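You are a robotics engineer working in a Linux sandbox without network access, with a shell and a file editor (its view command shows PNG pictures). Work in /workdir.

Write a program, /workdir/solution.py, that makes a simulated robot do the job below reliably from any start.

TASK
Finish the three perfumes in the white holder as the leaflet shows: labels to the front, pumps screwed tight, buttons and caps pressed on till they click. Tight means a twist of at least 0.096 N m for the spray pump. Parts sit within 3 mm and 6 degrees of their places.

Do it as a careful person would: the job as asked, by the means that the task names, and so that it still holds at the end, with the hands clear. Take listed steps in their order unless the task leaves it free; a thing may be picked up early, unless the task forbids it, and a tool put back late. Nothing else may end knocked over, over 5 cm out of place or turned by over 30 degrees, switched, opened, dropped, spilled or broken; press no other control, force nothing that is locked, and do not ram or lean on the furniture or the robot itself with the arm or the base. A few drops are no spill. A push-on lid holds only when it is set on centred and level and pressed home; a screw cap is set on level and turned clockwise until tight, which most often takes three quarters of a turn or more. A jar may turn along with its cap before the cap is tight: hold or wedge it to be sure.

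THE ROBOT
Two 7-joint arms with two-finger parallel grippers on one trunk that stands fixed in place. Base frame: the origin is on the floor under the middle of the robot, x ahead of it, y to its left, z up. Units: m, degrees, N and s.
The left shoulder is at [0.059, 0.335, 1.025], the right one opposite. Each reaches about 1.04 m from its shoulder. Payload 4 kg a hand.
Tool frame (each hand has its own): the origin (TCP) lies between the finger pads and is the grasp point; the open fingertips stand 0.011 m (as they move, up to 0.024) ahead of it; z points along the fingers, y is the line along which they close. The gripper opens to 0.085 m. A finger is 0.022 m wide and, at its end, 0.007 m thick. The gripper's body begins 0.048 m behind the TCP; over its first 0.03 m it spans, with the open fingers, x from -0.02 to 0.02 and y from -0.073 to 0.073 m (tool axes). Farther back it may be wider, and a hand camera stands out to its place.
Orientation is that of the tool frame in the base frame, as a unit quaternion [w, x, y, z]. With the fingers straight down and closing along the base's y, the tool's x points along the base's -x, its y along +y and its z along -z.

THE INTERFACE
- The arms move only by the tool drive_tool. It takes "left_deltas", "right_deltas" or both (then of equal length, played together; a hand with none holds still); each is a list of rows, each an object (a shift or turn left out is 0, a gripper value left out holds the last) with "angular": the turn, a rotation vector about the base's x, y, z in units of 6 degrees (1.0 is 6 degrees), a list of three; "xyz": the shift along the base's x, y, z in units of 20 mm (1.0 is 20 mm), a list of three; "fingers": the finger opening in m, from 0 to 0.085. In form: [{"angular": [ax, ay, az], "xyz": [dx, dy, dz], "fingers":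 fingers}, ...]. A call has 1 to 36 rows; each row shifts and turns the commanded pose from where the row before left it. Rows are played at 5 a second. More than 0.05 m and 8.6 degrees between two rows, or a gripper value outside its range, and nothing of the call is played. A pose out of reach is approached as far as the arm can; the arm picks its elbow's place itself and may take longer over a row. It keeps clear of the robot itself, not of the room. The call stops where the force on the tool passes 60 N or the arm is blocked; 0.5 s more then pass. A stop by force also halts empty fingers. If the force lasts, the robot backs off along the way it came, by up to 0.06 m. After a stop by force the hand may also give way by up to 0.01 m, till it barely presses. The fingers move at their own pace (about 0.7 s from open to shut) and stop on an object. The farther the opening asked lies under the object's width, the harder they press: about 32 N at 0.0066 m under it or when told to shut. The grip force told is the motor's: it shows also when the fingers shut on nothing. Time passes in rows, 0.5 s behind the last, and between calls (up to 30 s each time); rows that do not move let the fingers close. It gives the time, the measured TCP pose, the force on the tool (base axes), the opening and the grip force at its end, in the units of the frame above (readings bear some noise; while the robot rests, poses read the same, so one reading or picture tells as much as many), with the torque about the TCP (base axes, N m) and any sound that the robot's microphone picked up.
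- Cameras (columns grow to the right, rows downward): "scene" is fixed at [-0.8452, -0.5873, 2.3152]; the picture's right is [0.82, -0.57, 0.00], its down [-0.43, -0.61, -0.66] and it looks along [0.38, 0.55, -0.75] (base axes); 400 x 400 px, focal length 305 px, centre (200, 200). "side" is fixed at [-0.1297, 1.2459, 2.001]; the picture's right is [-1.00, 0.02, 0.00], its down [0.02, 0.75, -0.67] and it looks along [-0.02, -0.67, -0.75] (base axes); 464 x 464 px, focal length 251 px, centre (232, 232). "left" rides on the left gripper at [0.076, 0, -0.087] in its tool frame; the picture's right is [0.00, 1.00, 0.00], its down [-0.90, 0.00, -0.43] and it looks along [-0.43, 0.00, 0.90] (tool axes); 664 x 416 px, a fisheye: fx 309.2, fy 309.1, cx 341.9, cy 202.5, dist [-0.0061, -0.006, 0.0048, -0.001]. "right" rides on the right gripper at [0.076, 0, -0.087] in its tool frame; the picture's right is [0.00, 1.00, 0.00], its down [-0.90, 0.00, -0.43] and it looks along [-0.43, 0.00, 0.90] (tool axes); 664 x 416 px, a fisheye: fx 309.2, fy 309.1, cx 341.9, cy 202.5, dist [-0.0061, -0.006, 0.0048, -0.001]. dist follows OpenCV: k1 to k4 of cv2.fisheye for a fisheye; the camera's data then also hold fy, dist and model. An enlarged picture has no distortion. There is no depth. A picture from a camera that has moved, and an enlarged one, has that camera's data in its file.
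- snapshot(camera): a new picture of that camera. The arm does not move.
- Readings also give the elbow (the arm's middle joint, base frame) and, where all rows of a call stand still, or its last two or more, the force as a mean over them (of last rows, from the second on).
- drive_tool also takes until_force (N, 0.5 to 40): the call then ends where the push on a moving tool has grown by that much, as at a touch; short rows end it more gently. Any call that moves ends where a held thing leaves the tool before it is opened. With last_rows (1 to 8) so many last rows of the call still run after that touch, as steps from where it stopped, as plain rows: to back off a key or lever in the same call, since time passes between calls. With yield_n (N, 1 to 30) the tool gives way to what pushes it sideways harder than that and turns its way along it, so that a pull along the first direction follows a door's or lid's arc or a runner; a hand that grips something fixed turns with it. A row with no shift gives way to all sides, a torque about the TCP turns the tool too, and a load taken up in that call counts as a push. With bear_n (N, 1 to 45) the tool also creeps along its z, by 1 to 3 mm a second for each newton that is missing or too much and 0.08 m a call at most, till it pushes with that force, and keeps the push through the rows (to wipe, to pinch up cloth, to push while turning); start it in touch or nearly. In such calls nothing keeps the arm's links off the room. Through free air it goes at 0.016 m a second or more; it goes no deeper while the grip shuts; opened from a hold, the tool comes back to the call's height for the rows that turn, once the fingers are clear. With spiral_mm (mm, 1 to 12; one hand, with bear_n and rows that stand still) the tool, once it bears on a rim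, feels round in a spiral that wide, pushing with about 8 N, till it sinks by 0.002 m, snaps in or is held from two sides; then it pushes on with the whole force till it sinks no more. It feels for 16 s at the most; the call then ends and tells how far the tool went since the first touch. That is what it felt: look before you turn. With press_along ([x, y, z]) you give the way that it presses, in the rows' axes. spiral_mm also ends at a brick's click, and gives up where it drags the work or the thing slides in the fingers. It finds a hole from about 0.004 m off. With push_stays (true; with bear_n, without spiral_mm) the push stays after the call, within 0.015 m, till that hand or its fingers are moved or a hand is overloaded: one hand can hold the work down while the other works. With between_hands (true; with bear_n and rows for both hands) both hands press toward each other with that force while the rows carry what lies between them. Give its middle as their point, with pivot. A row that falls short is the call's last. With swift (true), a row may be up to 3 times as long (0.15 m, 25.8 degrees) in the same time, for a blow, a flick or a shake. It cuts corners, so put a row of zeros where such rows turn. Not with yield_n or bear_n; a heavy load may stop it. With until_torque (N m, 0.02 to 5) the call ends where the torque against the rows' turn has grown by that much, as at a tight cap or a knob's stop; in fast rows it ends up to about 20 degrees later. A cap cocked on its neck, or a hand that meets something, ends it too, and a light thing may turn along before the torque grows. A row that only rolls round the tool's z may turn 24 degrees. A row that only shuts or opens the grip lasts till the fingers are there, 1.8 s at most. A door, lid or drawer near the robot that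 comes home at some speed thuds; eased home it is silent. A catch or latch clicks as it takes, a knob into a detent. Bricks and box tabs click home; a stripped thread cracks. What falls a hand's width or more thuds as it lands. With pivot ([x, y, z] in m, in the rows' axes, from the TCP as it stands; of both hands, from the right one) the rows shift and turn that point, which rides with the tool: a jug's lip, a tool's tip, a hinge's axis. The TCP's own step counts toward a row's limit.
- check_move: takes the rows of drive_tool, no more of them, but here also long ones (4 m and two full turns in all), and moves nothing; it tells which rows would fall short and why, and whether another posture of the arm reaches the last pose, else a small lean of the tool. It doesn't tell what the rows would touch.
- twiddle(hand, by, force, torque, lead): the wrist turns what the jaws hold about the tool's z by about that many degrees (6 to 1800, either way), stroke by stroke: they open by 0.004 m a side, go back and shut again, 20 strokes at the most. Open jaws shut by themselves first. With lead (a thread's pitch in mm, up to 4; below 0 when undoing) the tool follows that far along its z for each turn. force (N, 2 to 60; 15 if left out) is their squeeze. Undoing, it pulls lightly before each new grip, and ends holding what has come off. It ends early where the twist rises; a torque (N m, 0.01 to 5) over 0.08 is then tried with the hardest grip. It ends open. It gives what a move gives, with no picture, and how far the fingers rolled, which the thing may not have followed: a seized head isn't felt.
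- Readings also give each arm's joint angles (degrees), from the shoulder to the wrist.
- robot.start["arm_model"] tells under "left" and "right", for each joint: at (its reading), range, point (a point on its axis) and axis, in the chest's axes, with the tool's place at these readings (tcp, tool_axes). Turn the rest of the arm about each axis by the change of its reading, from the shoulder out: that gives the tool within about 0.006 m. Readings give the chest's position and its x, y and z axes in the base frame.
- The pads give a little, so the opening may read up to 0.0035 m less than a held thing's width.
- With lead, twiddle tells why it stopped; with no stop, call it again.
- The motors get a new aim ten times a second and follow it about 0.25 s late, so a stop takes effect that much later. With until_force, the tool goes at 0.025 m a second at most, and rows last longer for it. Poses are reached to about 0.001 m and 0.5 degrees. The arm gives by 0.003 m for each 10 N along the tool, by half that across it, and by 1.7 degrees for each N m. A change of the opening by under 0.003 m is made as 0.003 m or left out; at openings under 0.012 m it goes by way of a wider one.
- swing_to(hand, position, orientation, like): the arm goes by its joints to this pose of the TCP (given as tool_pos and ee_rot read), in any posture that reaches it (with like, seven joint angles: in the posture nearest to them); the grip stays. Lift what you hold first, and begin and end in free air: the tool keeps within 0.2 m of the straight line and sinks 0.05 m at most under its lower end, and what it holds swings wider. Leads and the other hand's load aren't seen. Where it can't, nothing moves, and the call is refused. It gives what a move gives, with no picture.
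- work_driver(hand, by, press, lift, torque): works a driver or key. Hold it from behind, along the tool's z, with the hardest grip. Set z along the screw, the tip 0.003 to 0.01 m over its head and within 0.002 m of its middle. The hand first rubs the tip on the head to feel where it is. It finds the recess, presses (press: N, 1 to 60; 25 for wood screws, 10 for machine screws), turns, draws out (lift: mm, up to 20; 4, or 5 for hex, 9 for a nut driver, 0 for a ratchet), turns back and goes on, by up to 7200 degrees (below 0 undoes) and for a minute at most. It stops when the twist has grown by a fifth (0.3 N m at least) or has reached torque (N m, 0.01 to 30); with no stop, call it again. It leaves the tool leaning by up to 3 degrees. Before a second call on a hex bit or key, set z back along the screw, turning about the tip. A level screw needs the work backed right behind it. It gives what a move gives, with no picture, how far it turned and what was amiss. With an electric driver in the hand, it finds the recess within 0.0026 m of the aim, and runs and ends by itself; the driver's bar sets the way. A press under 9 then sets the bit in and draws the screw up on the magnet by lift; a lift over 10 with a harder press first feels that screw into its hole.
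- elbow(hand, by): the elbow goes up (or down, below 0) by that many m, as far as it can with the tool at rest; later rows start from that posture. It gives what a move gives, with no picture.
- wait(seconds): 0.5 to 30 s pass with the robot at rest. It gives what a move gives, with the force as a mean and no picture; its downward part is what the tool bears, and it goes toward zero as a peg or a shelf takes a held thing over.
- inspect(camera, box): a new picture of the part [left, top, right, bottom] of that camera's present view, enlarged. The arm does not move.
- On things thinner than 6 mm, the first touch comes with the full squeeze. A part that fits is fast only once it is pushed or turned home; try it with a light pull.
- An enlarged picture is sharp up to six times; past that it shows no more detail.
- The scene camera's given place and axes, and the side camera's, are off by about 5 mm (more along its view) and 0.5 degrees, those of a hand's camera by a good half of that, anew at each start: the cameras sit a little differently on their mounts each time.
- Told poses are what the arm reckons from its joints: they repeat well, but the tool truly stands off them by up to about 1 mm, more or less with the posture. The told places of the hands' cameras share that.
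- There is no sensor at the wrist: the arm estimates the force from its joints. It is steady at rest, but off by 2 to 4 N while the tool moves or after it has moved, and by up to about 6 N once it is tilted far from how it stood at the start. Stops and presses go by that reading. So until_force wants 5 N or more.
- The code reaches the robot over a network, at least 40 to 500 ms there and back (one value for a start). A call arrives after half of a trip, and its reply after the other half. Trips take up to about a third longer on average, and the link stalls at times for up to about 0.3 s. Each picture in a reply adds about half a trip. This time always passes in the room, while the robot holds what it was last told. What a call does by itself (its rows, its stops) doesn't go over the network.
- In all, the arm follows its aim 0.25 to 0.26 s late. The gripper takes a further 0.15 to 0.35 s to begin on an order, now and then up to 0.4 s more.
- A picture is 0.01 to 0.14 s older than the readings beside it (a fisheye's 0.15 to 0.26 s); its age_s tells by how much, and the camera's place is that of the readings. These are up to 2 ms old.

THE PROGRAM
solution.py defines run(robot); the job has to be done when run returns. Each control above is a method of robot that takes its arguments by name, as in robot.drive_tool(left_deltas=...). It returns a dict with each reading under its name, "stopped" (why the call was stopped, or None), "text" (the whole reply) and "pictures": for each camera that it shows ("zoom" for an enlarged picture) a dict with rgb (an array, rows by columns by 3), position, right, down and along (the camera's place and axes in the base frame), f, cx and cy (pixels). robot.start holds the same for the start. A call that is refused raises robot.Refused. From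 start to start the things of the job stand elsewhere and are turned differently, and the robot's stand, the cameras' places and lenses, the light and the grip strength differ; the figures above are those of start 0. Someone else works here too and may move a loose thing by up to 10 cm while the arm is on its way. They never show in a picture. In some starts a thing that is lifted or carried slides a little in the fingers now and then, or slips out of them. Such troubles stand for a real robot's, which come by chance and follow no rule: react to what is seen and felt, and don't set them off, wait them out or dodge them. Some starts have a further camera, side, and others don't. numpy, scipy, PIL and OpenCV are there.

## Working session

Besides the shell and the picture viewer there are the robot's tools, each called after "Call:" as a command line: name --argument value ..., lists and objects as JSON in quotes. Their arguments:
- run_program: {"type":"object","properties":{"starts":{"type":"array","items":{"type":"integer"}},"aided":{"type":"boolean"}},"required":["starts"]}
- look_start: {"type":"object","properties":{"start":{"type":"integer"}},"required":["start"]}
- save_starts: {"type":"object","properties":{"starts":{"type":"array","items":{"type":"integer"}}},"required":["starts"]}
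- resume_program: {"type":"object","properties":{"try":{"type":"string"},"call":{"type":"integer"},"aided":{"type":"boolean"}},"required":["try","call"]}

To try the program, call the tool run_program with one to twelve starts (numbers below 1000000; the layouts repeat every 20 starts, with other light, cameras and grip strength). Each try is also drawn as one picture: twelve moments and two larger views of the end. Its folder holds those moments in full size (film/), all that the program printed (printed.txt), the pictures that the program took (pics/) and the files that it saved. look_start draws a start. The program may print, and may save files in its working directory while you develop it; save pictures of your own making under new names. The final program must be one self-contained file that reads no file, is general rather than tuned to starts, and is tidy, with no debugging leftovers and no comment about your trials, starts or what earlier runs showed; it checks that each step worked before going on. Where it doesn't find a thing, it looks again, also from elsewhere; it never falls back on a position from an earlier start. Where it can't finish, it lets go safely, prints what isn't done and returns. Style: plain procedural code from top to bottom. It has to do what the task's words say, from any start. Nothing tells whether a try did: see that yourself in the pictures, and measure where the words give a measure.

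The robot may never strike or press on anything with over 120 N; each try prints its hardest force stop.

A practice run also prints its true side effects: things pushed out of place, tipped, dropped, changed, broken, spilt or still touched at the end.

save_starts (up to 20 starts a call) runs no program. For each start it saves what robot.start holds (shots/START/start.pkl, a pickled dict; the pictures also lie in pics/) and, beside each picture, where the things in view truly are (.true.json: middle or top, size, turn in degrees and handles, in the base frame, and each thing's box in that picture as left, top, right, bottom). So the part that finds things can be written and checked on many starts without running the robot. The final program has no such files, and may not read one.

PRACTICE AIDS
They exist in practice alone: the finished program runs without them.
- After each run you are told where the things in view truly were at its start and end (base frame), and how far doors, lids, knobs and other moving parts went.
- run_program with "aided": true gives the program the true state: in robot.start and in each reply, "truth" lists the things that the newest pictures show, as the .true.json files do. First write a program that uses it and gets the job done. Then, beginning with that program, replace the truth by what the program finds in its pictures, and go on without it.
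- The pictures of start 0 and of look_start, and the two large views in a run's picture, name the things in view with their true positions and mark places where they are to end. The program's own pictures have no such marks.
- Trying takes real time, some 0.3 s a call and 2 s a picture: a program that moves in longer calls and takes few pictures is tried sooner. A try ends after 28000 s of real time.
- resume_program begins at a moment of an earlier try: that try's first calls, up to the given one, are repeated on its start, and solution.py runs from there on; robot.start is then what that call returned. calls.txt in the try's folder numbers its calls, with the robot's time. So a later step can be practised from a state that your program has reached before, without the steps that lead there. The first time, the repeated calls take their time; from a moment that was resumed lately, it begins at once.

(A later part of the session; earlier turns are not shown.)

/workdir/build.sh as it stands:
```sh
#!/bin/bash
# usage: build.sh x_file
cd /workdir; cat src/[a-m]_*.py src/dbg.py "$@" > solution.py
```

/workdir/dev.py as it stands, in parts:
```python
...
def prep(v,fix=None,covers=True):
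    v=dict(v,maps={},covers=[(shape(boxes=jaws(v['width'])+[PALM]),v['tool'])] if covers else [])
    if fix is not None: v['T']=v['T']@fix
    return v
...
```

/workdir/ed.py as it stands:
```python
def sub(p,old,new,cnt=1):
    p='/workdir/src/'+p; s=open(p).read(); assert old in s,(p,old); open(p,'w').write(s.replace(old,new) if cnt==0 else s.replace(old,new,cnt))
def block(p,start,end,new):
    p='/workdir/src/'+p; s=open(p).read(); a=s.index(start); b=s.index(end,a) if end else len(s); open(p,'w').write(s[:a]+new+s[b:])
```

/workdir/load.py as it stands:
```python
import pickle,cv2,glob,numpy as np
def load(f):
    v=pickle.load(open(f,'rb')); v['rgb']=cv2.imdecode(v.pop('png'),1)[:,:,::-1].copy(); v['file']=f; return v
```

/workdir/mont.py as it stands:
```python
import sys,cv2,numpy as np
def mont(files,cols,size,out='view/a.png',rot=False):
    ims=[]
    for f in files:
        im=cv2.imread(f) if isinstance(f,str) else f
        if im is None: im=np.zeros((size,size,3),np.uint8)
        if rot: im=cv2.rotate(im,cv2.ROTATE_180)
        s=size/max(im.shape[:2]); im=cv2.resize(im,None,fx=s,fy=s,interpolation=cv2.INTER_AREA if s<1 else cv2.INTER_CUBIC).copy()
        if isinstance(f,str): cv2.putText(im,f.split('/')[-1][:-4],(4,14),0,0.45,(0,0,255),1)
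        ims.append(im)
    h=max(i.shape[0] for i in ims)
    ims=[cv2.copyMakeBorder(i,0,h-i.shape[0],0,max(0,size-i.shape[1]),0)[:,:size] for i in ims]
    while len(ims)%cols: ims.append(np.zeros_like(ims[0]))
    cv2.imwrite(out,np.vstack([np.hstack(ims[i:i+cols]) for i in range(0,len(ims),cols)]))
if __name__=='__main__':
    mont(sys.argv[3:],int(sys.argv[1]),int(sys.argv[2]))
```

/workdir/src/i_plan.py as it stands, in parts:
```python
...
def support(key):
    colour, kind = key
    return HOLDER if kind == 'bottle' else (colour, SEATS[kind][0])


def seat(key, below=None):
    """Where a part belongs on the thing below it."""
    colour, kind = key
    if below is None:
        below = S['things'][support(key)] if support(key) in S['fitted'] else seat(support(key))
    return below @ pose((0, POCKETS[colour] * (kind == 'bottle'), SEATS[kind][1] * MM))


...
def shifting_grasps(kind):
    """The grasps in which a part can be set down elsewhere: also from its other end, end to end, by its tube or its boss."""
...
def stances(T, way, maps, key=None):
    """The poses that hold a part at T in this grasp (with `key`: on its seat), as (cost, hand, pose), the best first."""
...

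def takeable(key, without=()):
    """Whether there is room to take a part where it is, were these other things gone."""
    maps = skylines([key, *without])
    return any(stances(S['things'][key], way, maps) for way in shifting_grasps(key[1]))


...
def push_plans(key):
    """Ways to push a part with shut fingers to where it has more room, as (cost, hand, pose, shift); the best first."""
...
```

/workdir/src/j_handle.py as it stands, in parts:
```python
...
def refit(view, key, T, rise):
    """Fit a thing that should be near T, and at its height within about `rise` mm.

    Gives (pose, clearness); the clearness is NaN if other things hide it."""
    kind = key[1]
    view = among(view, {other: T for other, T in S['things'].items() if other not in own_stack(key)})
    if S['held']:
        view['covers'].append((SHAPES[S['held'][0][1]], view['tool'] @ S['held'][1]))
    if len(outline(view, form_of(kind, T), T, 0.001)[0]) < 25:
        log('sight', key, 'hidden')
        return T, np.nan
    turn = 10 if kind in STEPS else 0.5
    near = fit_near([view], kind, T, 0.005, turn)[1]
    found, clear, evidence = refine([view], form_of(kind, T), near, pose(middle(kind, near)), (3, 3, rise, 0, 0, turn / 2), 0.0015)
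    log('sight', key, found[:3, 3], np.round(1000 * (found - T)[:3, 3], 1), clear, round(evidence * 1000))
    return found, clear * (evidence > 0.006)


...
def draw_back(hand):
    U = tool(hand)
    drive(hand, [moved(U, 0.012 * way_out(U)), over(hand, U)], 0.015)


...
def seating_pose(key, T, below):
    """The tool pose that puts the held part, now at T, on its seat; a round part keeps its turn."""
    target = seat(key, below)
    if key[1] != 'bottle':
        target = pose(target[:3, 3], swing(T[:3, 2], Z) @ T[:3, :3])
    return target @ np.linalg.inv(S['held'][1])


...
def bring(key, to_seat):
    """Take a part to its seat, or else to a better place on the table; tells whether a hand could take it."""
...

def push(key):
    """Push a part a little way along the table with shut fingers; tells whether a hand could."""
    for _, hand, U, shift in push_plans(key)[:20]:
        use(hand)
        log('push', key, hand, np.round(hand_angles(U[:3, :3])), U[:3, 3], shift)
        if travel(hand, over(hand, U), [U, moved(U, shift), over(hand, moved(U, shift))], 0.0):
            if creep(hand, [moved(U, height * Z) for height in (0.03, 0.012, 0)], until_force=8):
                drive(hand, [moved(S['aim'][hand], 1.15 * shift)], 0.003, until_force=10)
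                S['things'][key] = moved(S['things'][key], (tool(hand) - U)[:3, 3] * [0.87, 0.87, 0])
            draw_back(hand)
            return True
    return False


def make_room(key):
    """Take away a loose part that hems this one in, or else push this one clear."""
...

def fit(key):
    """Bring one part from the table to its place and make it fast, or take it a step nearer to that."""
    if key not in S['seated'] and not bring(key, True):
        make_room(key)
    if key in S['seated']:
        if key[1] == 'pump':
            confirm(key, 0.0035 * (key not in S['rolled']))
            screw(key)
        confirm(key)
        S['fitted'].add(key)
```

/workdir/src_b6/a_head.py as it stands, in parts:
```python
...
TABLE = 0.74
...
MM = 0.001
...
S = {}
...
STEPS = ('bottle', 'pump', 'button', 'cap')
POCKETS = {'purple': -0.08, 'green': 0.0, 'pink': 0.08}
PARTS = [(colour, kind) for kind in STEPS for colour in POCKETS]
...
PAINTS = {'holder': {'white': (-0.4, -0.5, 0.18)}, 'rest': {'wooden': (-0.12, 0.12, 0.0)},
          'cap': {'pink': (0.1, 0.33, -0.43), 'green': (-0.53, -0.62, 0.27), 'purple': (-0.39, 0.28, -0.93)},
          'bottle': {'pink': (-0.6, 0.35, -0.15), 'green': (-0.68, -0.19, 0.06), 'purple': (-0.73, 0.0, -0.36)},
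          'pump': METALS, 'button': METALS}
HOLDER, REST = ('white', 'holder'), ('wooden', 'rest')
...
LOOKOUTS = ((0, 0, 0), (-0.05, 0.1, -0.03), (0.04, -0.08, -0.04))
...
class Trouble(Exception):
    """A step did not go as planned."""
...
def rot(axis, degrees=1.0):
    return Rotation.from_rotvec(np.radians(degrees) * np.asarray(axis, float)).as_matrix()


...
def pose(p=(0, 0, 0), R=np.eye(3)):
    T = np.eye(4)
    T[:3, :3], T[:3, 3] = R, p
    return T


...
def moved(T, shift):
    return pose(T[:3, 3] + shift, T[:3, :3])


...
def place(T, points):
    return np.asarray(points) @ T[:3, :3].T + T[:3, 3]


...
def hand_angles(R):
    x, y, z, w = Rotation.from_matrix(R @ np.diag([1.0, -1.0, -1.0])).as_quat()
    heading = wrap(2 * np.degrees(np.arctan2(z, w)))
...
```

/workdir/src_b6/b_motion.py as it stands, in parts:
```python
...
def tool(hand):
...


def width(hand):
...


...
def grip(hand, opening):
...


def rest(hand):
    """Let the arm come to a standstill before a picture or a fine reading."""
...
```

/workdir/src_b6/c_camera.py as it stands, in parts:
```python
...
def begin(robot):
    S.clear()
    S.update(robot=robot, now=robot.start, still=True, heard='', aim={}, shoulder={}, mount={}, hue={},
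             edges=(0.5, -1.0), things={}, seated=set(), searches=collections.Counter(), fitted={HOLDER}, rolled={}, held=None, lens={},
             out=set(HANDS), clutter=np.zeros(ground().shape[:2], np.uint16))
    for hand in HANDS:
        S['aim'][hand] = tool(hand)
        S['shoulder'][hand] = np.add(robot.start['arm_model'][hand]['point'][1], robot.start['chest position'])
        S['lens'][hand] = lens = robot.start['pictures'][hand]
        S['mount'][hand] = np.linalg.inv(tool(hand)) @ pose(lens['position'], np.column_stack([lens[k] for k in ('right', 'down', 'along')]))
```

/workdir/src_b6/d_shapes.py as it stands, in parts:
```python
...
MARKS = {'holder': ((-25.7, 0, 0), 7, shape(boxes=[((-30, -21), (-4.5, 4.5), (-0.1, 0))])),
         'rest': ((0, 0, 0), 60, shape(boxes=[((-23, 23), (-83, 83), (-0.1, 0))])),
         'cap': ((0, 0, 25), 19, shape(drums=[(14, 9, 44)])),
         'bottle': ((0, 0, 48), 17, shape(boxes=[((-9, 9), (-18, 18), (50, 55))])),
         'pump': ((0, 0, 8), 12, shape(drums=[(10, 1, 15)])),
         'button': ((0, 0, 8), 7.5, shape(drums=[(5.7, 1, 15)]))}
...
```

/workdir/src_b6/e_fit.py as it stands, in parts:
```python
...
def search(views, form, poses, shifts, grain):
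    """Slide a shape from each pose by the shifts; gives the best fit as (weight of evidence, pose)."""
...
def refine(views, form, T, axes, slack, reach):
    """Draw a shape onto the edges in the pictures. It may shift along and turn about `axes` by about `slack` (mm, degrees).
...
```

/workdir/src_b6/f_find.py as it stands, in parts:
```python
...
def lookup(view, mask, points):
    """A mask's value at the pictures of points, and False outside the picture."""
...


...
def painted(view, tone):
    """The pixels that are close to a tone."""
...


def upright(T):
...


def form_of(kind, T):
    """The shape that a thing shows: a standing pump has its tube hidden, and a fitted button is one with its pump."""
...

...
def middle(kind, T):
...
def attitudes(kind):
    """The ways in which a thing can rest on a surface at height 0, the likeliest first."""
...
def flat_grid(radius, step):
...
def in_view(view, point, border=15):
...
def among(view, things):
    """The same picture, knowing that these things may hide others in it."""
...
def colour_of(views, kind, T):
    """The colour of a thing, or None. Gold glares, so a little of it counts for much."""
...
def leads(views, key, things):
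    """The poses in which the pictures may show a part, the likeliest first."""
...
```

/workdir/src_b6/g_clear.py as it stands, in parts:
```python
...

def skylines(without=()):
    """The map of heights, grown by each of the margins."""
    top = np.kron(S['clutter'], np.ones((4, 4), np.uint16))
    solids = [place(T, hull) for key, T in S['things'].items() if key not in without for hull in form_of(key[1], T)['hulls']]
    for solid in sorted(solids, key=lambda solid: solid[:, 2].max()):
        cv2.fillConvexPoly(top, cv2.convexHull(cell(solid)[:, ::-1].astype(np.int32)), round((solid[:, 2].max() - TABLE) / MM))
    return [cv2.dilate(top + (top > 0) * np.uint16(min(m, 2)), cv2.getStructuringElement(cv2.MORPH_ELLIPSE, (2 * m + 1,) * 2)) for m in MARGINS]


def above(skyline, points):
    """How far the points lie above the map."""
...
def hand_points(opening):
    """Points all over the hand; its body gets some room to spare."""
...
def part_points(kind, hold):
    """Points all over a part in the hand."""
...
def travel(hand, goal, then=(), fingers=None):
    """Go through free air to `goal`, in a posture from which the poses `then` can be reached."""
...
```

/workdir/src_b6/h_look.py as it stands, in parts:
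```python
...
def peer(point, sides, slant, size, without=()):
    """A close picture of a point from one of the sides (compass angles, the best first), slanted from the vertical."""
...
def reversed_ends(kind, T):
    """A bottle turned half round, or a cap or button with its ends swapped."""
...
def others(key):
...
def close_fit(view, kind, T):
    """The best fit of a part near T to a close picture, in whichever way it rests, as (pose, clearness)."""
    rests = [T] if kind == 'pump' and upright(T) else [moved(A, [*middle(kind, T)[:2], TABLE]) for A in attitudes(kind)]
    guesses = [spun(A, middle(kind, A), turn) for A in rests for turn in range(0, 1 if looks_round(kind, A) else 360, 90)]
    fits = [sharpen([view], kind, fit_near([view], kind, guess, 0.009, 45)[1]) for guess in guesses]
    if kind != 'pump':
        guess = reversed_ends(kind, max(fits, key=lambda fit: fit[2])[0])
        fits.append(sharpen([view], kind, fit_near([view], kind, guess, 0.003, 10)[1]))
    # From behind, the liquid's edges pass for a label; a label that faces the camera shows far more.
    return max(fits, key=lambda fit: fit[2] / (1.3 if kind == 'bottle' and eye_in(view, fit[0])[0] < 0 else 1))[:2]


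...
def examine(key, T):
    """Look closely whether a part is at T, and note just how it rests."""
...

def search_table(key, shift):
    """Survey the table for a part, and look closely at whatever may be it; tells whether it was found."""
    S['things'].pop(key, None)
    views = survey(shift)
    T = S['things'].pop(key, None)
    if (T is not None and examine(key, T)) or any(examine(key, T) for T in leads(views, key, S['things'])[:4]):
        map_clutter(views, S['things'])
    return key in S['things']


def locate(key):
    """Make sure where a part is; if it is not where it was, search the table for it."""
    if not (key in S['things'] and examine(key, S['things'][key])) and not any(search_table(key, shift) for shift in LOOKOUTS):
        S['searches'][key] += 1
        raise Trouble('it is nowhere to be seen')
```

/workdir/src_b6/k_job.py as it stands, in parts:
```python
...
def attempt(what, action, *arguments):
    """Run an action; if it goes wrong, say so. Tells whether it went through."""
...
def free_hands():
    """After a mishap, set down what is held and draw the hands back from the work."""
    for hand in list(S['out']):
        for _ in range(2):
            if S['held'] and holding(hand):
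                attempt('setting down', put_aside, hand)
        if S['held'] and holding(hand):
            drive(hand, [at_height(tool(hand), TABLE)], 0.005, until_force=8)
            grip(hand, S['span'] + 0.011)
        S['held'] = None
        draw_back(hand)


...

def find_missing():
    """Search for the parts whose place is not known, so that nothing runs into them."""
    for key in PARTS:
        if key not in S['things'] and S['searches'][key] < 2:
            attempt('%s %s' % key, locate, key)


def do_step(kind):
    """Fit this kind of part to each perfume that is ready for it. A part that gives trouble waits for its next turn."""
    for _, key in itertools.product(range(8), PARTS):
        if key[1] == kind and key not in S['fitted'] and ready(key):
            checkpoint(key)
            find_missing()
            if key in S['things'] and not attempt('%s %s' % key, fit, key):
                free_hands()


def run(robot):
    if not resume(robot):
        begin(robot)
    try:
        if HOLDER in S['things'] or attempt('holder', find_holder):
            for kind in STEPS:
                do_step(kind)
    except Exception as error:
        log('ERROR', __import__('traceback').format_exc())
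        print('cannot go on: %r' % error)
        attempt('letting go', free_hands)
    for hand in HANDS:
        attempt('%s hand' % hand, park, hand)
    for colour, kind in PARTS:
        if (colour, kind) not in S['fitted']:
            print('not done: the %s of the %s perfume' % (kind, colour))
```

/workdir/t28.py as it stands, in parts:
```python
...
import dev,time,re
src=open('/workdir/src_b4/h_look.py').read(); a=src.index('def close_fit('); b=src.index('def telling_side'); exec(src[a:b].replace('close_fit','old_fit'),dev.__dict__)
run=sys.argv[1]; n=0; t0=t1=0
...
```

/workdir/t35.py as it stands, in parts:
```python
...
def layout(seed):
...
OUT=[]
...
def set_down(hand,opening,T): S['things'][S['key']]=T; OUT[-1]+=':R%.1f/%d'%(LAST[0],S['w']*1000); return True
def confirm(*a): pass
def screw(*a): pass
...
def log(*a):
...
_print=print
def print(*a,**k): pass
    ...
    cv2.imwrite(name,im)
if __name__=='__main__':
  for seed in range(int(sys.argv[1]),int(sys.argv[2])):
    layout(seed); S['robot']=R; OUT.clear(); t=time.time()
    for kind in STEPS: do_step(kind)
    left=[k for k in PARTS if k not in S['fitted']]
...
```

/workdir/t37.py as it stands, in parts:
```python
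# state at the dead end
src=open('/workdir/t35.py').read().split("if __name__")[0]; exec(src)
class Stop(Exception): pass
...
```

```bash
cd /workdir && grep -H "TROUBLE" runs/02[3-9]*/log.txt runs/030*/log.txt | grep -v "nowhere" | cut -c1-200 | head -70
```

```text
runs/023_start0/log.txt:TROUBLE ('purple', 'bottle') a move was stopped: stopped in row 5 (left hand): the held thing left the tool; the commanded pose is now the measured one
runs/023_start0/log.txt:TROUBLE ('purple', 'bottle') no hand can take it where it is
runs/023_start0/log.txt:TROUBLE ('purple', 'bottle') no hand can take it where it is
runs/023_start0/log.txt:TROUBLE ('purple', 'bottle') no hand can take it where it is
runs/023_start0/log.txt:TROUBLE ('purple', 'bottle') no hand can take it where it is
runs/023_start0/log.txt:TROUBLE ('purple', 'bottle') no hand can take it where it is
runs/023_start0/log.txt:TROUBLE ('purple', 'bottle') no hand can take it where it is
runs/023_start0/log.txt:TROUBLE ('purple', 'bottle') no hand can take it where it is
runs/023_start0/log.txt:TROUBLE ('green', 'bottle') it is no longer there
runs/023_start0/log.txt:TROUBLE ('green', 'bottle') it is no longer there
runs/023_start0/log.txt:TROUBLE ('green', 'bottle') it is no longer there
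runs/023_start0/log.txt:TROUBLE ('green', 'bottle') it is no longer there
runs/023_start0/log.txt:TROUBLE ('green', 'bottle') it is no longer there
runs/023_start0/log.txt:TROUBLE ('green', 'bottle') it is no longer there
runs/023_start0/log.txt:TROUBLE ('green', 'bottle') it is no longer there
runs/023_start0/log.txt:TROUBLE ('green', 'bottle') it is no longer there
runs/023_start0/log.txt:TROUBLE ('pink', 'bottle') it has slid too far in the fingers
runs/023_start0/log.txt:TROUBLE ('pink', 'bottle') it is no longer there
runs/023_start0/log.txt:TROUBLE ('pink', 'bottle') it is no longer there
runs/023_start0/log.txt:TROUBLE ('pink', 'bottle') it is no longer there
runs/023_start0/log.txt:TROUBLE ('pink', 'bottle') it has slid too far in the fingers
runs/023_start0/log.txt:TROUBLE ('pink', 'pump') it does not sit in its place
runs/023_start0/log.txt:TROUBLE ('pink', 'pump') its place does not show
runs/024_start0/log.txt:TROUBLE ('green', 'bottle') it does not go into its place
runs/024_start0/log.txt:TROUBLE ('purple', 'cap') its place does not show
runs/024_start0/log.txt:TROUBLE ('green', 'cap') it is no longer there
runs/024_start0/log.txt:TROUBLE ('pink', 'cap') its place does not show
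runs/024_start0/log.txt:TROUBLE ('purple', 'cap') the fingers met something on the way down
runs/024_start0/log.txt:TROUBLE ('green', 'cap') its place does not show
runs/024_start0/log.txt:TROUBLE ('purple', 'cap') its place does not show
runs/024_start0/log.txt:TROUBLE ('green', 'cap') its place does not show
runs/024_start0/log.txt:TROUBLE ('purple', 'cap') its place does not show
runs/024_start0/log.txt:TROUBLE ('green', 'cap') its place does not show
runs/024_start0/log.txt:TROUBLE ('purple', 'cap') its place does not show
runs/024_start0/log.txt:TROUBLE ('green', 'cap') its place does not show
runs/024_start0/log.txt:TROUBLE ('purple', 'cap') it does not go into its place
runs/024_start0/log.txt:TROUBLE ('green', 'cap') the left hand cannot be moved aside
runs/024_start1/log.txt:TROUBLE ('green', 'bottle') a move was stopped: stopped in row 7 (left hand): the held thing left the tool; the commanded pose is now the measured one
runs/024_start1/log.txt:TROUBLE ('green', 'pump') its place does not show
runs/024_start1/log.txt:TROUBLE ('green', 'pump') its place does not show
runs/024_start1/log.txt:TROUBLE ('green', 'pump') its place does not show
runs/024_start1/log.txt:TROUBLE ('green', 'pump') the fingers did not close on it
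runs/024_start1/log.txt:TROUBLE ('green', 'pump') its place does not show
runs/024_start1/log.txt:TROUBLE ('pink', 'button') its place does not show
runs/024_start1/log.txt:TROUBLE ('purple', 'cap') its place does not show
runs/024_start2/log.txt:TROUBLE ('pink', 'pump') a move was stopped: stopped in row 15 (right hand): the held thing left the tool; the commanded pose is now the measured one
runs/024_start2/log.txt:TROUBLE ('green', 'button') it is no longer there
runs/024_start2/log.txt:TROUBLE ('purple', 'cap') the left hand cannot be moved aside
runs/024_start2/log.txt:TROUBLE ('green', 'cap') it does not go into its place
runs/024_start2/log.txt:TROUBLE ('purple', 'cap') it does not go into its place
runs/024_start2/log.txt:TROUBLE ('green', 'cap') its place does not show
runs/024_start2/log.txt:TROUBLE ('purple', 'cap') its place does not show
runs/024_start2/log.txt:TROUBLE ('green', 'cap') its place does not show
runs/024_start2/log.txt:TROUBLE ('purple', 'cap') it does not go into its place
runs/024_start2/log.txt:TROUBLE ('green', 'cap') its place does not show
runs/024_start2/log.txt:TROUBLE ('purple', 'cap') its place does not show
runs/024_start2/log.txt:TROUBLE ('green', 'cap') its place does not show
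runs/024_start2/log.txt:TROUBLE ('purple', 'cap') its place does not show
runs/024_start2/log.txt:TROUBLE ('green', 'cap') it does not go into its place
runs/025_start20/log.txt:TROUBLE ('purple', 'button') it does not go into its place
runs/025_start21/log.txt:TROUBLE ('green', 'pump') no hand can take it from above
runs/025_start21/log.txt:TROUBLE ('green', 'pump') no hand can take it from above
runs/025_start21/log.txt:TROUBLE ('green', 'pump') no hand can take it from above
runs/025_start21/log.txt:TROUBLE ('green', 'pump') no hand can take it from above
runs/025_start21/log.txt:TROUBLE ('green', 'pump') no hand can take it from above
runs/025_start21/log.txt:TROUBLE ('green', 'pump') no hand can take it from above
runs/025_start21/log.txt:TROUBLE ('green', 'pump') no hand can take it from above
runs/025_start21/log.txt:TROUBLE ('green', 'pump') no hand can take it from above
runs/025_start22/log.txt:TROUBLE ('pink', 'pump') no hand can take it from above
runs/025_start22/log.txt:TROUBLE ('pink', 'pump') no hand can take it from above
```

```bash
cd /workdir && python t29.py 2>&1 | cut -c1-260
```

```text
025_start24 pick# 7 ['pink', 'pump'] ['False', '0.004'] U ['4.0', '5.0', '6.0'] V ['0.0', '5.0', '-0.0'] G ['-23.0', '0.0', '23.0'] gripped t 483.4 z 0.7719 w 0.0148 -> t 485.7 ['0.7667', '-0.3545', '0.7717'] w 0.0 False
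025_start30 pick# 3 ['pink', 'bottle'] ['True', '0.046'] U ['-127.0', '-0.0', '0.0'] V ['0.0', '-0.0', '0.0'] G ['0.0', '0.0', '64.0'] gripped t 185.8 z 0.8035 w 0.046 -> t 195.1 ['0.6682', '0.0625', '0.8508'] w 0.046 False
026_start37 pick# 12 ['green', 'cap'] ['True', '0.032'] U ['-95.0', '-20.0', '-0.0'] V ['13.0', '70.0', '-0.0'] G ['-15.0', '0.0', '38.0'] gripped t 969.5 z 0.7708 w 0.032 -> t 974.6 ['0.5694', '-0.0813', '0.8063'] w 0.0275 False
027_start43 pick# 1 ['purple', 'bottle'] ['True', '0.03'] U ['119.0', '20.0', '-0.0'] V ['-90.0', '20.0', '-0.0'] G ['0.0', '7.0', '56.0'] gripped t 82.0 z 0.7962 w 0.03 -> t 84.0 ['0.6203', '0.2752', '0.8436'] w 0.026 False
027_start45 pick# 7 ['pink', 'pump'] ['False', '0.003'] U ['-3.0', '-5.0', '0.0'] V ['-90.0', '-5.0', '0.0'] G ['19.0', '0.0', '-36.0'] gripped t 497.1 z 0.7813 w 0.0028 -> t 503.5 ['0.6897', '-0.3302', '0.8018'] w 0.0 False
027_start50 pick# 5 ['green', 'pump'] ['True', '0.0222'] U ['-161.0', '-25.0', '-0.0'] V ['15.0', '80.0', '0.0'] G ['-19.0', '0.0', '20.0'] gripped t 348.5 z 0.768 w 0.0216 -> t 351.0 ['0.5136', '-0.2824', '0.8514'] w 0.018 True
027_start51 pick# 5 ['green', 'pump'] ['False', '0.0222'] U ['-20.0', '5.0', '-0.0'] V ['0.0', '5.0', '-0.0'] G ['-20.0', '0.0', '10.0'] gripped t 392.7 z 0.7711 w 0.0215 -> t 394.6 ['0.6', '-0.0169', '0.8072'] w 0.0185 False
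027_start51 pick# 15 ['green', 'cap'] ['True', '0.032'] U ['180.0', '-30.0', '-0.0'] V ['15.0', '60.0', '-0.0'] G ['-15.0', '0.0', '41.0'] gripped t 1174.5 z 0.7699 w 0.0312 -> t 1183.4 ['0.5488', '0.0635', '0.8112'] w 0.028 False
027_start55 pick# 8 ['green', 'pump'] ['True', '0.0222'] U ['-45.0', '-25.0', '-0.0'] V ['15.0', '80.0', '-0.0'] G ['-19.0', '0.0', '20.0'] gripped t 531.2 z 0.7682 w 0.0216 -> t 535.6 ['0.6315', '0.0208', '0.865'] w 0.0168 True
030_start56 pick# 6 ['pink', 'pump'] ['True', '0.0222'] U ['-4.0', '20.0', '-0.0'] V ['31.0', '20.0', '0.0'] G ['-3.0', '0.0', '31.0'] gripped t 631.9 z 0.831 w 0.0221 -> t 634.6 ['0.5546', '-0.3693', '0.902'] w 0.0185 False
031_start10 pick# 7 ['pink', 'pump'] ['True', '0.0222'] U ['-118.0', '-25.0', '-0.0'] V ['45.0', '80.0', '0.0'] G ['-19.0', '0.0', '20.0'] gripped t 802.6 z 0.768 w 0.0215 -> t 924.1 ['0.6837', '0.1305', '0.8619'] w 0.0179 False
('bottle', '0.03', 'deep') [98, 1]
('bottle', '0.046', 'deep') [98, 1]
('button', '0.013', 'deep') [39, 0]
('button', '0.013', 'shallow') [110, 0]
('button', '0.016', 'shallow') [12, 0]
('cap', '0.032', 'deep') [143, 2]
('cap', '0.032', 'shallow') [15, 0]
('cap', '0.046', 'deep') [4, 0]
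('cap', '0.046', 'shallow') [13, 0]
('pump', '0.003', 'shallow') [15, 1]
('pump', '0.004', 'shallow') [2, 1]
('pump', '0.014', 'shallow') [3, 0]
('pump', '0.0222', 'deep') [99, 1]
('pump', '0.0222', 'shallow') [97, 4]
```

```bash
cd /workdir && cp -r src src_b7 && python - <<'EOF'
from ed import *
# look-ahead
sub('g_clear.py','''def skylines(without=()):
    """The map of heights, grown by each of the margins."""
    top = np.kron(S['clutter'], np.ones((4, 4), np.uint16))
    solids = [place(T, hull) for key, T in S['things'].items() if key not in without for hull in form_of(key[1], T)['hulls']]
''','''def skylines(without=(), also=()):
    """The map of heights, grown by each of the margins; `also` adds things as (key, pose)."""
    top = np.kron(S['clutter'], np.ones((4, 4), np.uint16))
    things = [(key, T) for key, T in S['things'].items() if key not in without] + list(also)
    solids = [place(T, hull) for (_, kind), T in things for hull in form_of(kind, T)['hulls']]
''')
sub('i_plan.py','''def takeable(key, without=()):
    """Whether there is room to take a part where it is, were these other things gone."""
    maps = skylines([key, *without])
''','''def takeable(key, without=(), also=()):
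    """Whether there is room to take a part where it is, were some things gone and others there."""
    maps = skylines([key, *without], also)
''')
sub('k_job.py','''def do_step(kind):
''','''def look_ahead():
    """Move the parts that no hand could take once the perfumes stand in the holder."""
    for key in PARTS:
        standing = [(other, seat(other)) for other in PARTS if other[1] in STEPS[:STEPS.index(key[1])]]
        if standing and key in S['things'] and not takeable(key, PARTS, standing):
            if not attempt('%s %s' % key, clear_away, key):
                free_hands()


def do_step(kind):
''')
sub('k_job.py','''            for kind in STEPS:
                do_step(kind)
''','''            find_missing()
            look_ahead()
            for kind in STEPS:
                do_step(kind)
''')
sub('j_handle.py','''def fit(key):
''','''def clear_away(key):
    """Set a part down where it has room, after making room to take it if need be."""
    for _ in range(3):
        if bring(key, False):
            return
        make_room(key)


def fit(key):
''')
# fallen parts
sub('h_look.py','''    rests = [T] if kind == 'pump' and upright(T) else [moved(A, [*middle(kind, T)[:2], TABLE]) for A in attitudes(kind)]
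''','''    rests = [moved(A, [*middle(kind, T)[:2], TABLE]) for A in attitudes(kind)]
    if not any((abs(T - A)[2, 2:] < (0.05, 0.002)).all() for A in rests):
        rests = [T]
''')
sub('h_look.py','''def search_table(key, shift):
''','''def tumbles(kind):
    """The ways in which a fallen part may be turned, also if it leans on something; its middle is at the origin."""
    leans = [angle * Y for angle in (0, 12, -12, 24, -24)] + [angle * X for angle in (12, -12, 24, -24) if kind == 'bottle']
    turns = [rot(Z, turn) @ rot(lean) @ A[:3, :3] for A in attitudes(kind) + [pose()] * (kind == 'pump')
             for lean in leans for turn in range(0, 360, 15)]
    return [pose(-R @ MARKS[kind][0] * MM, R) for R in turns]


def free_fit(views, key, point):
    """The best fit to several pictures of a part that lies near a point in any way, as (pose, clearness)."""
    colour, kind = key
    points = np.vstack([point + flat_grid(0.07, 0.003) + z * Z for z in np.arange(0.006, 0.04 + 0.04 * (kind == 'bottle'), 0.003)])
    shows = [lookup(view, cv2.dilate(np.uint8(painted(view, PAINTS[kind][colour])), np.ones((9, 9))), points[:, None]) for view in views]
    points = points[np.sum(shows, 0)[:, 0] >= 2]
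    for (_, other), T in others(key).items():
        points = points[np.linalg.norm(points - middle(other, T), axis=1) > 0.018 * (other in STEPS)]
    blocks, fits = np.round((points - point) * [1, 1, 0] / 0.05) @ (1, 10, 0), []
    for block in (points[blocks == n] for n in np.unique(blocks)):
        fits += [search(views, form_of(kind, T), [moved(T, block.mean(0))], block - block.mean(0), 0.0022) for T in tumbles(kind)]
    fits = [T for _, T in sorted(fits, key=lambda fit: -fit[0])[:60]]
    fits += [reversed_ends(kind, T) for T in fits[:10 * (kind != 'pump')]]
    fits = [refine(views, form_of(kind, T), T, pose(middle(kind, T)), (4, 4, 4, 8, 8, 8), 0.004) for T in fits]
    return max([fit for fit in fits if colour_of(views, kind, fit[0]) == colour] + [(None, 0, 0)], key=lambda fit: fit[2])[:2]


def probe(key, point):
    """Look from three sides for a part that may have fallen onto or against something near a point."""
    point = np.r_[point[:2], TABLE]
    S['tag'] = 'probe', key, point
    views = [among(peer(point + 0.03 * Z, side + np.array([0, 20, -20, 40, -40]), 30, 0.22), others(key)) for side in (180, 60, -60)]
    T, clear = free_fit(views, key, point)
    log('probe', key, point, None if T is None else (T[:3, 3].round(4).tolist(), T[:3, 2].round(2).tolist()), clear)
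    if clear > 0.5:
        S['things'][key] = T
    return clear > 0.5


def search_table(key, shift):
''')
sub('h_look.py','''    if (T is not None and examine(key, T)) or any(examine(key, T) for T in leads(views, key, S['things'])[:4]):
''','''    if ((key in S['fallen'] and probe(key, S['fallen'].pop(key))) or (T is not None and examine(key, T))
            or any(examine(key, T) for T in leads(views, key, S['things'])[:4])):
''')
block('h_look.py','def locate(key):',None,'''def locate(key):
    """Make sure where a part is; if it is not where it was, search the table for it, and then the holder."""
    if not ((key in S['things'] and examine(key, S['things'][key])) or any(search_table(key, shift) for shift in LOOKOUTS)
            or any(probe(key, place(S['things'][HOLDER], y * Y)) for y in POCKETS.values())):
        S['searches'][key] += 1
        raise Trouble('it is nowhere to be seen')
''')
sub('c_camera.py',"rolled={}, held=None,","rolled={}, fallen={}, held=None,")
sub('k_job.py','''        S['held'] = None
        draw_back(hand)
''','''        if S['held']:
            S['fallen'][S['held'][0]], S['held'] = (tool(hand) @ S['held'][1])[:3, 3], None
        draw_back(hand)
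''')
EOF
cat > src/x_drop.py <<'EOF'

# practice only: the fingers are opened on the way, to see how the program picks up after a dropped part
DROP = dict(done=set(), rng=None)
_put = put_in_place
def put_in_place(hand, key, opening, T):
    if DROP['rng'] is None: DROP['rng'] = np.random.default_rng(int(S['lens']['left']['rgb'].sum()))
    r = DROP['rng']; kind = key[1]
    if key in DROP['done'] or r.random() > {'bottle': 0.55, 'pump': 0.9, 'button': 0.3, 'cap': 0.3}[kind]:
        DROP['done'].add(key)
        return _put(hand, key, opening, T)
    DROP['done'].add(key)
    points = np.vstack([hand_points(round(width(hand), 3)), part_points(kind, S['held'][1])])
    for _ in range(10):
        V = seating_pose(key, T, S['things'][support(key)])
        topple = kind == 'bottle' and r.random() < 0.25
        V = moved(V, np.array([-0.09 if topple else r.uniform(-0.06, 0.03), r.uniform(-0.04, 0.04), 0]))
        if topple: V = pose(V[:3, 3], rot(X, r.choice([-35, 35])) @ V[:3, :3])
        elif kind == 'pump': V = pose(V[:3, 3], rot(V[:3, 1], r.uniform(0, 40) * (V[2, 2] > -0.6) * -np.sign(np.cross(V[:3, 2], Z) @ V[:3, 1])) @ V[:3, :3])
        V = moved(V, (r.uniform(0.012, 0.025) - above(skylines()[-1], place(V, points)).min()) * Z)
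        if travel(hand, V): break
    grip(hand, S['span'] + 0.006); rest(hand)
    log('DROP', key, (tool(hand) @ S['held'][1])[:3, 3], 'holder', S['things'][HOLDER][:3, 3])
    raise Trouble('dropped for practice')
_do = do_step
def do_step(kind):
    if kind in ('bottle', 'pump'): _do(kind)
EOF
python - <<'EOF'
s=open('/workdir/t35.py').read()
s=s.replace("def confirm(*a): pass","""def push(key):
    p=push_plans(key)
    if p: S['things'][key]=moved(S['things'][key],p[0][3]); OUT.append('%s%s:P!'%(key[0][:2],key[1][:2]))
    return bool(p)
def confirm(*a): pass""").replace("    for kind in STEPS: do_step(kind)","    look_ahead(); OUT.append('|!')\n    for kind in STEPS: do_step(kind)")
s=s.replace("for seed in range(int(sys.argv[1]),int(sys.argv[2])):","for seed in (range(int(sys.argv[1]),int(sys.argv[2])) if len(sys.argv)==3 else map(int,sys.argv[1:])):")
open('/workdir/t35.py','w').write(s)
EOF
ls /tmp/world*.pkl | wc -l
(OMP_NUM_THREADS=1 timeout 560 python t35.py 109 123 126 130 140 > /tmp/a.txt 2>&1 & OMP_NUM_THREADS=1 timeout 560 python t35.py 147 155 164 172 178 179 > /tmp/b.txt 2>&1; wait); cat /tmp/a.txt /tmp/b.txt
```

```text
20
109 150s FAIL |! grpu:R6.4/3 pubu:R4.0/13 pibu:R3.9/16 T! T! T! T! T! T! T! T! [('pink', 'cap')]
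123 35s ok |! pubu:R4.6/16 pibu:R7.0/16 
126 95s ok pibu:P! pibu:P! grca:R3.7/46 |! grbo:R1.9/30 pipu:R3.8/22 pibu:P! pibu:R3.1/16 puca:R2.7/46 
130 44s ok |! pubu:R4.5/16 grca:R2.6/46 pica:R2.0/32 
140 86s ok pipu:P! pipu:P! pipu:R8.2/3 |! grpu:R5.8/3 pubu:R4.4/16 grbu:3.6 puca:R3.0/46 grca:R2.9/46 pica:R2.2/32 
147 58s ok grca:P! grca:R6.0/32 |! puca:R5.9/46 pica:R2.7/46 
155 50s ok grbu:P! grbu:R3.0/16 |! grpu:R10.6/3 
164 62s ok |! grpu:R6.8/3 pipu:R6.6/3 grbu:R6.3/16 grca:R6.3/46 pica:7.8 
172 51s ok grpu:P! grpu:R3.5/22 |! pipu:R7.1/3 
178 95s ok grbo:R1.0/30 grbo:R1.0/46 grbo:R1.0/46 |! pubu:P! grbu:R4.1/16 pubu:3.4 puca:R2.4/46 pica:R3.3/46 
179 37s ok |! grbo:R1.5/46 grbu:R5.1/16 puca:R3.2/32 
```

```bash
cd /workdir && python - <<'EOF'
from ed import *
sub('k_job.py','''        standing = [(other, seat(other)) for other in PARTS if other[1] in STEPS[:STEPS.index(key[1])]]
        if standing and key in S['things'] and not takeable(key, PARTS, standing):
            if not attempt('%s %s' % key, clear_away, key):
                free_hands()
''','''        standing = [(other, seat(other)) for other in PARTS if other != key and STEPS.index(other[1]) <= STEPS.index(key[1])]
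        if key in S['things'] and not takeable(key, PARTS, standing) and not attempt('%s %s' % key, clear_away, key):
            free_hands()
''')
EOF
cat > t40.py <<'EOF'
import sys
src=open('t35.py').read().split("if __name__")[0]; exec(src)
layout(109); S['robot']=R
key=('pink','cap'); _print(S['things'][key].round(3), S['things'][HOLDER][:3,3])
standing=[(o,seat(o)) for o in PARTS if o!=key]
maps=skylines(PARTS,standing)
for way in shifting_grasps('cap'):
    s=stances(S['things'][key],way,maps)
    if s: _print(way['cost'],way['span'],s[0][0],s[0][1],hand_angles(s[0][2][:3,:3]).round())
_print(takeable(key),takeable(key,PARTS,standing))
for n in range(20):
    w=pickle.load(open(f'/tmp/world{n}.pkl','rb')); S.update(things=w['things'],clutter=w['clutter'],edges=w['edges']); t=time.time()
    _print(n,[k for k in PARTS if k in S['things'] and not takeable(k,PARTS,[(o,seat(o)) for o in PARTS if o!=k and STEPS.index(o[1])<=STEPS.index(k[1])])],round(time.time()-t,1))
EOF
timeout 560 python t40.py
```

```text
[[-0.    -0.337  0.942  0.734]
 [ 0.    -0.942 -0.337  0.006]
 [ 1.     0.     0.     0.756]
 [ 0.     0.     0.     1.   ]] [0.68369245 0.02995585 0.76498321]
True False
0 [] 1.1
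1 [] 1.1
2 [] 0.6
3 [] 1.0
4 [] 1.1
5 [] 2.1
6 [] 0.7
7 [] 1.1
8 [] 0.8
9 [] 1.6
10 [] 0.8
11 [] 1.4
12 [] 1.1
13 [] 1.6
14 [] 2.4
15 [] 1.1
16 [] 1.0
17 [] 1.7
18 [] 1.7
19 [] 2.0
```

```bash
cd /workdir && cat > t41.py <<'EOF'
exec(open("/workdir/dev.py").read())
import time,gzip
d='runs/030_start60'
S.update(pickle.load(gzip.open(d+'/s001.pkl.gz')))
vs=[load(f) for f in sorted(glob.glob(d+'/v*.pkl'))[:12]]
vs=[prep(v) for v in vs if v['tag']=='tile']
for key in [('green','bottle'),('green','pump'),('pink','pump'),('pink','cap'),('green','button')]:
    T0=S['things'][key]; p=np.r_[middle(key[1],T0)[:2]+0.02,TABLE]
    views=[among(v,others(key)) for v in vs if in_view(v,p)]
    t=time.time(); T,c=free_fit(views,key,p)
    print(key,len(views),round(time.time()-t,1),c,T0[:3,3].round(3),T0[:3,2].round(2),None if T is None else (T[:3,3].round(3),T[:3,2].round(2)))
EOF
OMP_NUM_THREADS=1 timeout 560 python t41.py
```

```text
Traceback (most recent call last):
  File "/workdir/t41.py", line 10, in <module>
    t=time.time(); T,c=free_fit(views,key,p)
                       ~~~~~~~~^^^^^^^^^^^^^
  File "/workdir/src/h_look.py", line 128, in free_fit
    shows = [lookup(view, cv2.dilate(np.uint8(painted(view, PAINTS[kind][colour])), np.ones((9, 9))), points[:, None]) for view in views]
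             ~~~~~~^^^^^^^^^^^^^^^^^^^^^^^^^^^^^^^^^^^^^^^^^^^^^^^^^^^^^^^^^^^^^^^^^^^^^^^^^^^^^^^^^^^^^^^^^^^^^^^^^^^
  File "/workdir/src/f_find.py", line 50, in lookup
    return cv2.remap(mask.astype(np.uint8), u, v, cv2.INTER_NEAREST) > 0
           ~~~~~~~~~^^^^^^^^^^^^^^^^^^^^^^^^^^^^^^^^^^^^^^^^^^^^^^^^
cv2.error: OpenCV(4.12.0) /io/opencv/modules/imgproc/src/imgwarp.cpp:1713: error: (-215:Assertion failed) dst.cols < SHRT_MAX && dst.rows < SHRT_MAX && src.cols < SHRT_MAX && src.rows < SHRT_MAX in function 'remap'
```

```bash
cd /workdir && python - <<'EOF'
from ed import *
sub('h_look.py','''    points = np.vstack([point + flat_grid(0.07, 0.003) + z * Z for z in np.arange(0.006, 0.04 + 0.04 * (kind == 'bottle'), 0.003)])
    shows = [lookup(view, cv2.dilate(np.uint8(painted(view, PAINTS[kind][colour])), np.ones((9, 9))), points[:, None]) for view in views]
    points = points[np.sum(shows, 0)[:, 0] >= 2]
''','''    points = np.array([point + flat_grid(0.07, 0.003) + z * Z for z in np.arange(0.006, 0.045 + 0.035 * (kind == 'bottle'), 0.003)])
    points = points[sum(lookup(view, cv2.dilate(np.uint8(painted(view, PAINTS[kind][colour])), np.ones((9, 9))), points) for view in views) >= 2]
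''')
sub('h_look.py',"block - block.mean(0), 0.0022)","block - block.mean(0), 0.003)")
EOF
OMP_NUM_THREADS=1 timeout 560 python t41.py
```

```text
('green', 'bottle') 2 8.9 0.537721000595689 [0.612 0.538 0.74 ] [0. 0. 1.] (array([0.615, 0.536, 0.737]), array([-0.02,  0.07,  1.  ]))
('green', 'pump') 2 4.1 0.5030687252922538 [0.591 0.061 0.755] [ 0.81 -0.53 -0.25] (array([0.591, 0.061, 0.755]), array([ 0.81, -0.53, -0.25]))
('pink', 'pump') 2 2.5 0.3922003138562964 [ 0.54  -0.154  0.8  ] [0. 0. 1.] (array([ 0.536, -0.156,  0.774]), array([0.41, 0.11, 0.91]))
('pink', 'cap') 2 3.8 0.5498182484019098 [ 0.654 -0.1    0.756] [ 0.7  -0.72  0.  ] (array([ 0.654, -0.099,  0.759]), array([ 0.7 , -0.72, -0.01]))
('green', 'button') 2 3.8 0.5131997202813011 [0.571 0.167 0.74 ] [0. 0. 1.] (array([0.574, 0.17 , 0.739]), array([-0.2 , -0.17,  0.97]))
```

```bash
cd /workdir && ./build.sh src/x_drop.py && python -c "import ast;ast.parse(open('solution.py').read())" && df -h . | tail -1 && du -sh runs
```

```text
/dev/vda        252G  7.9G   74G  10% /
6.2G	runs
```

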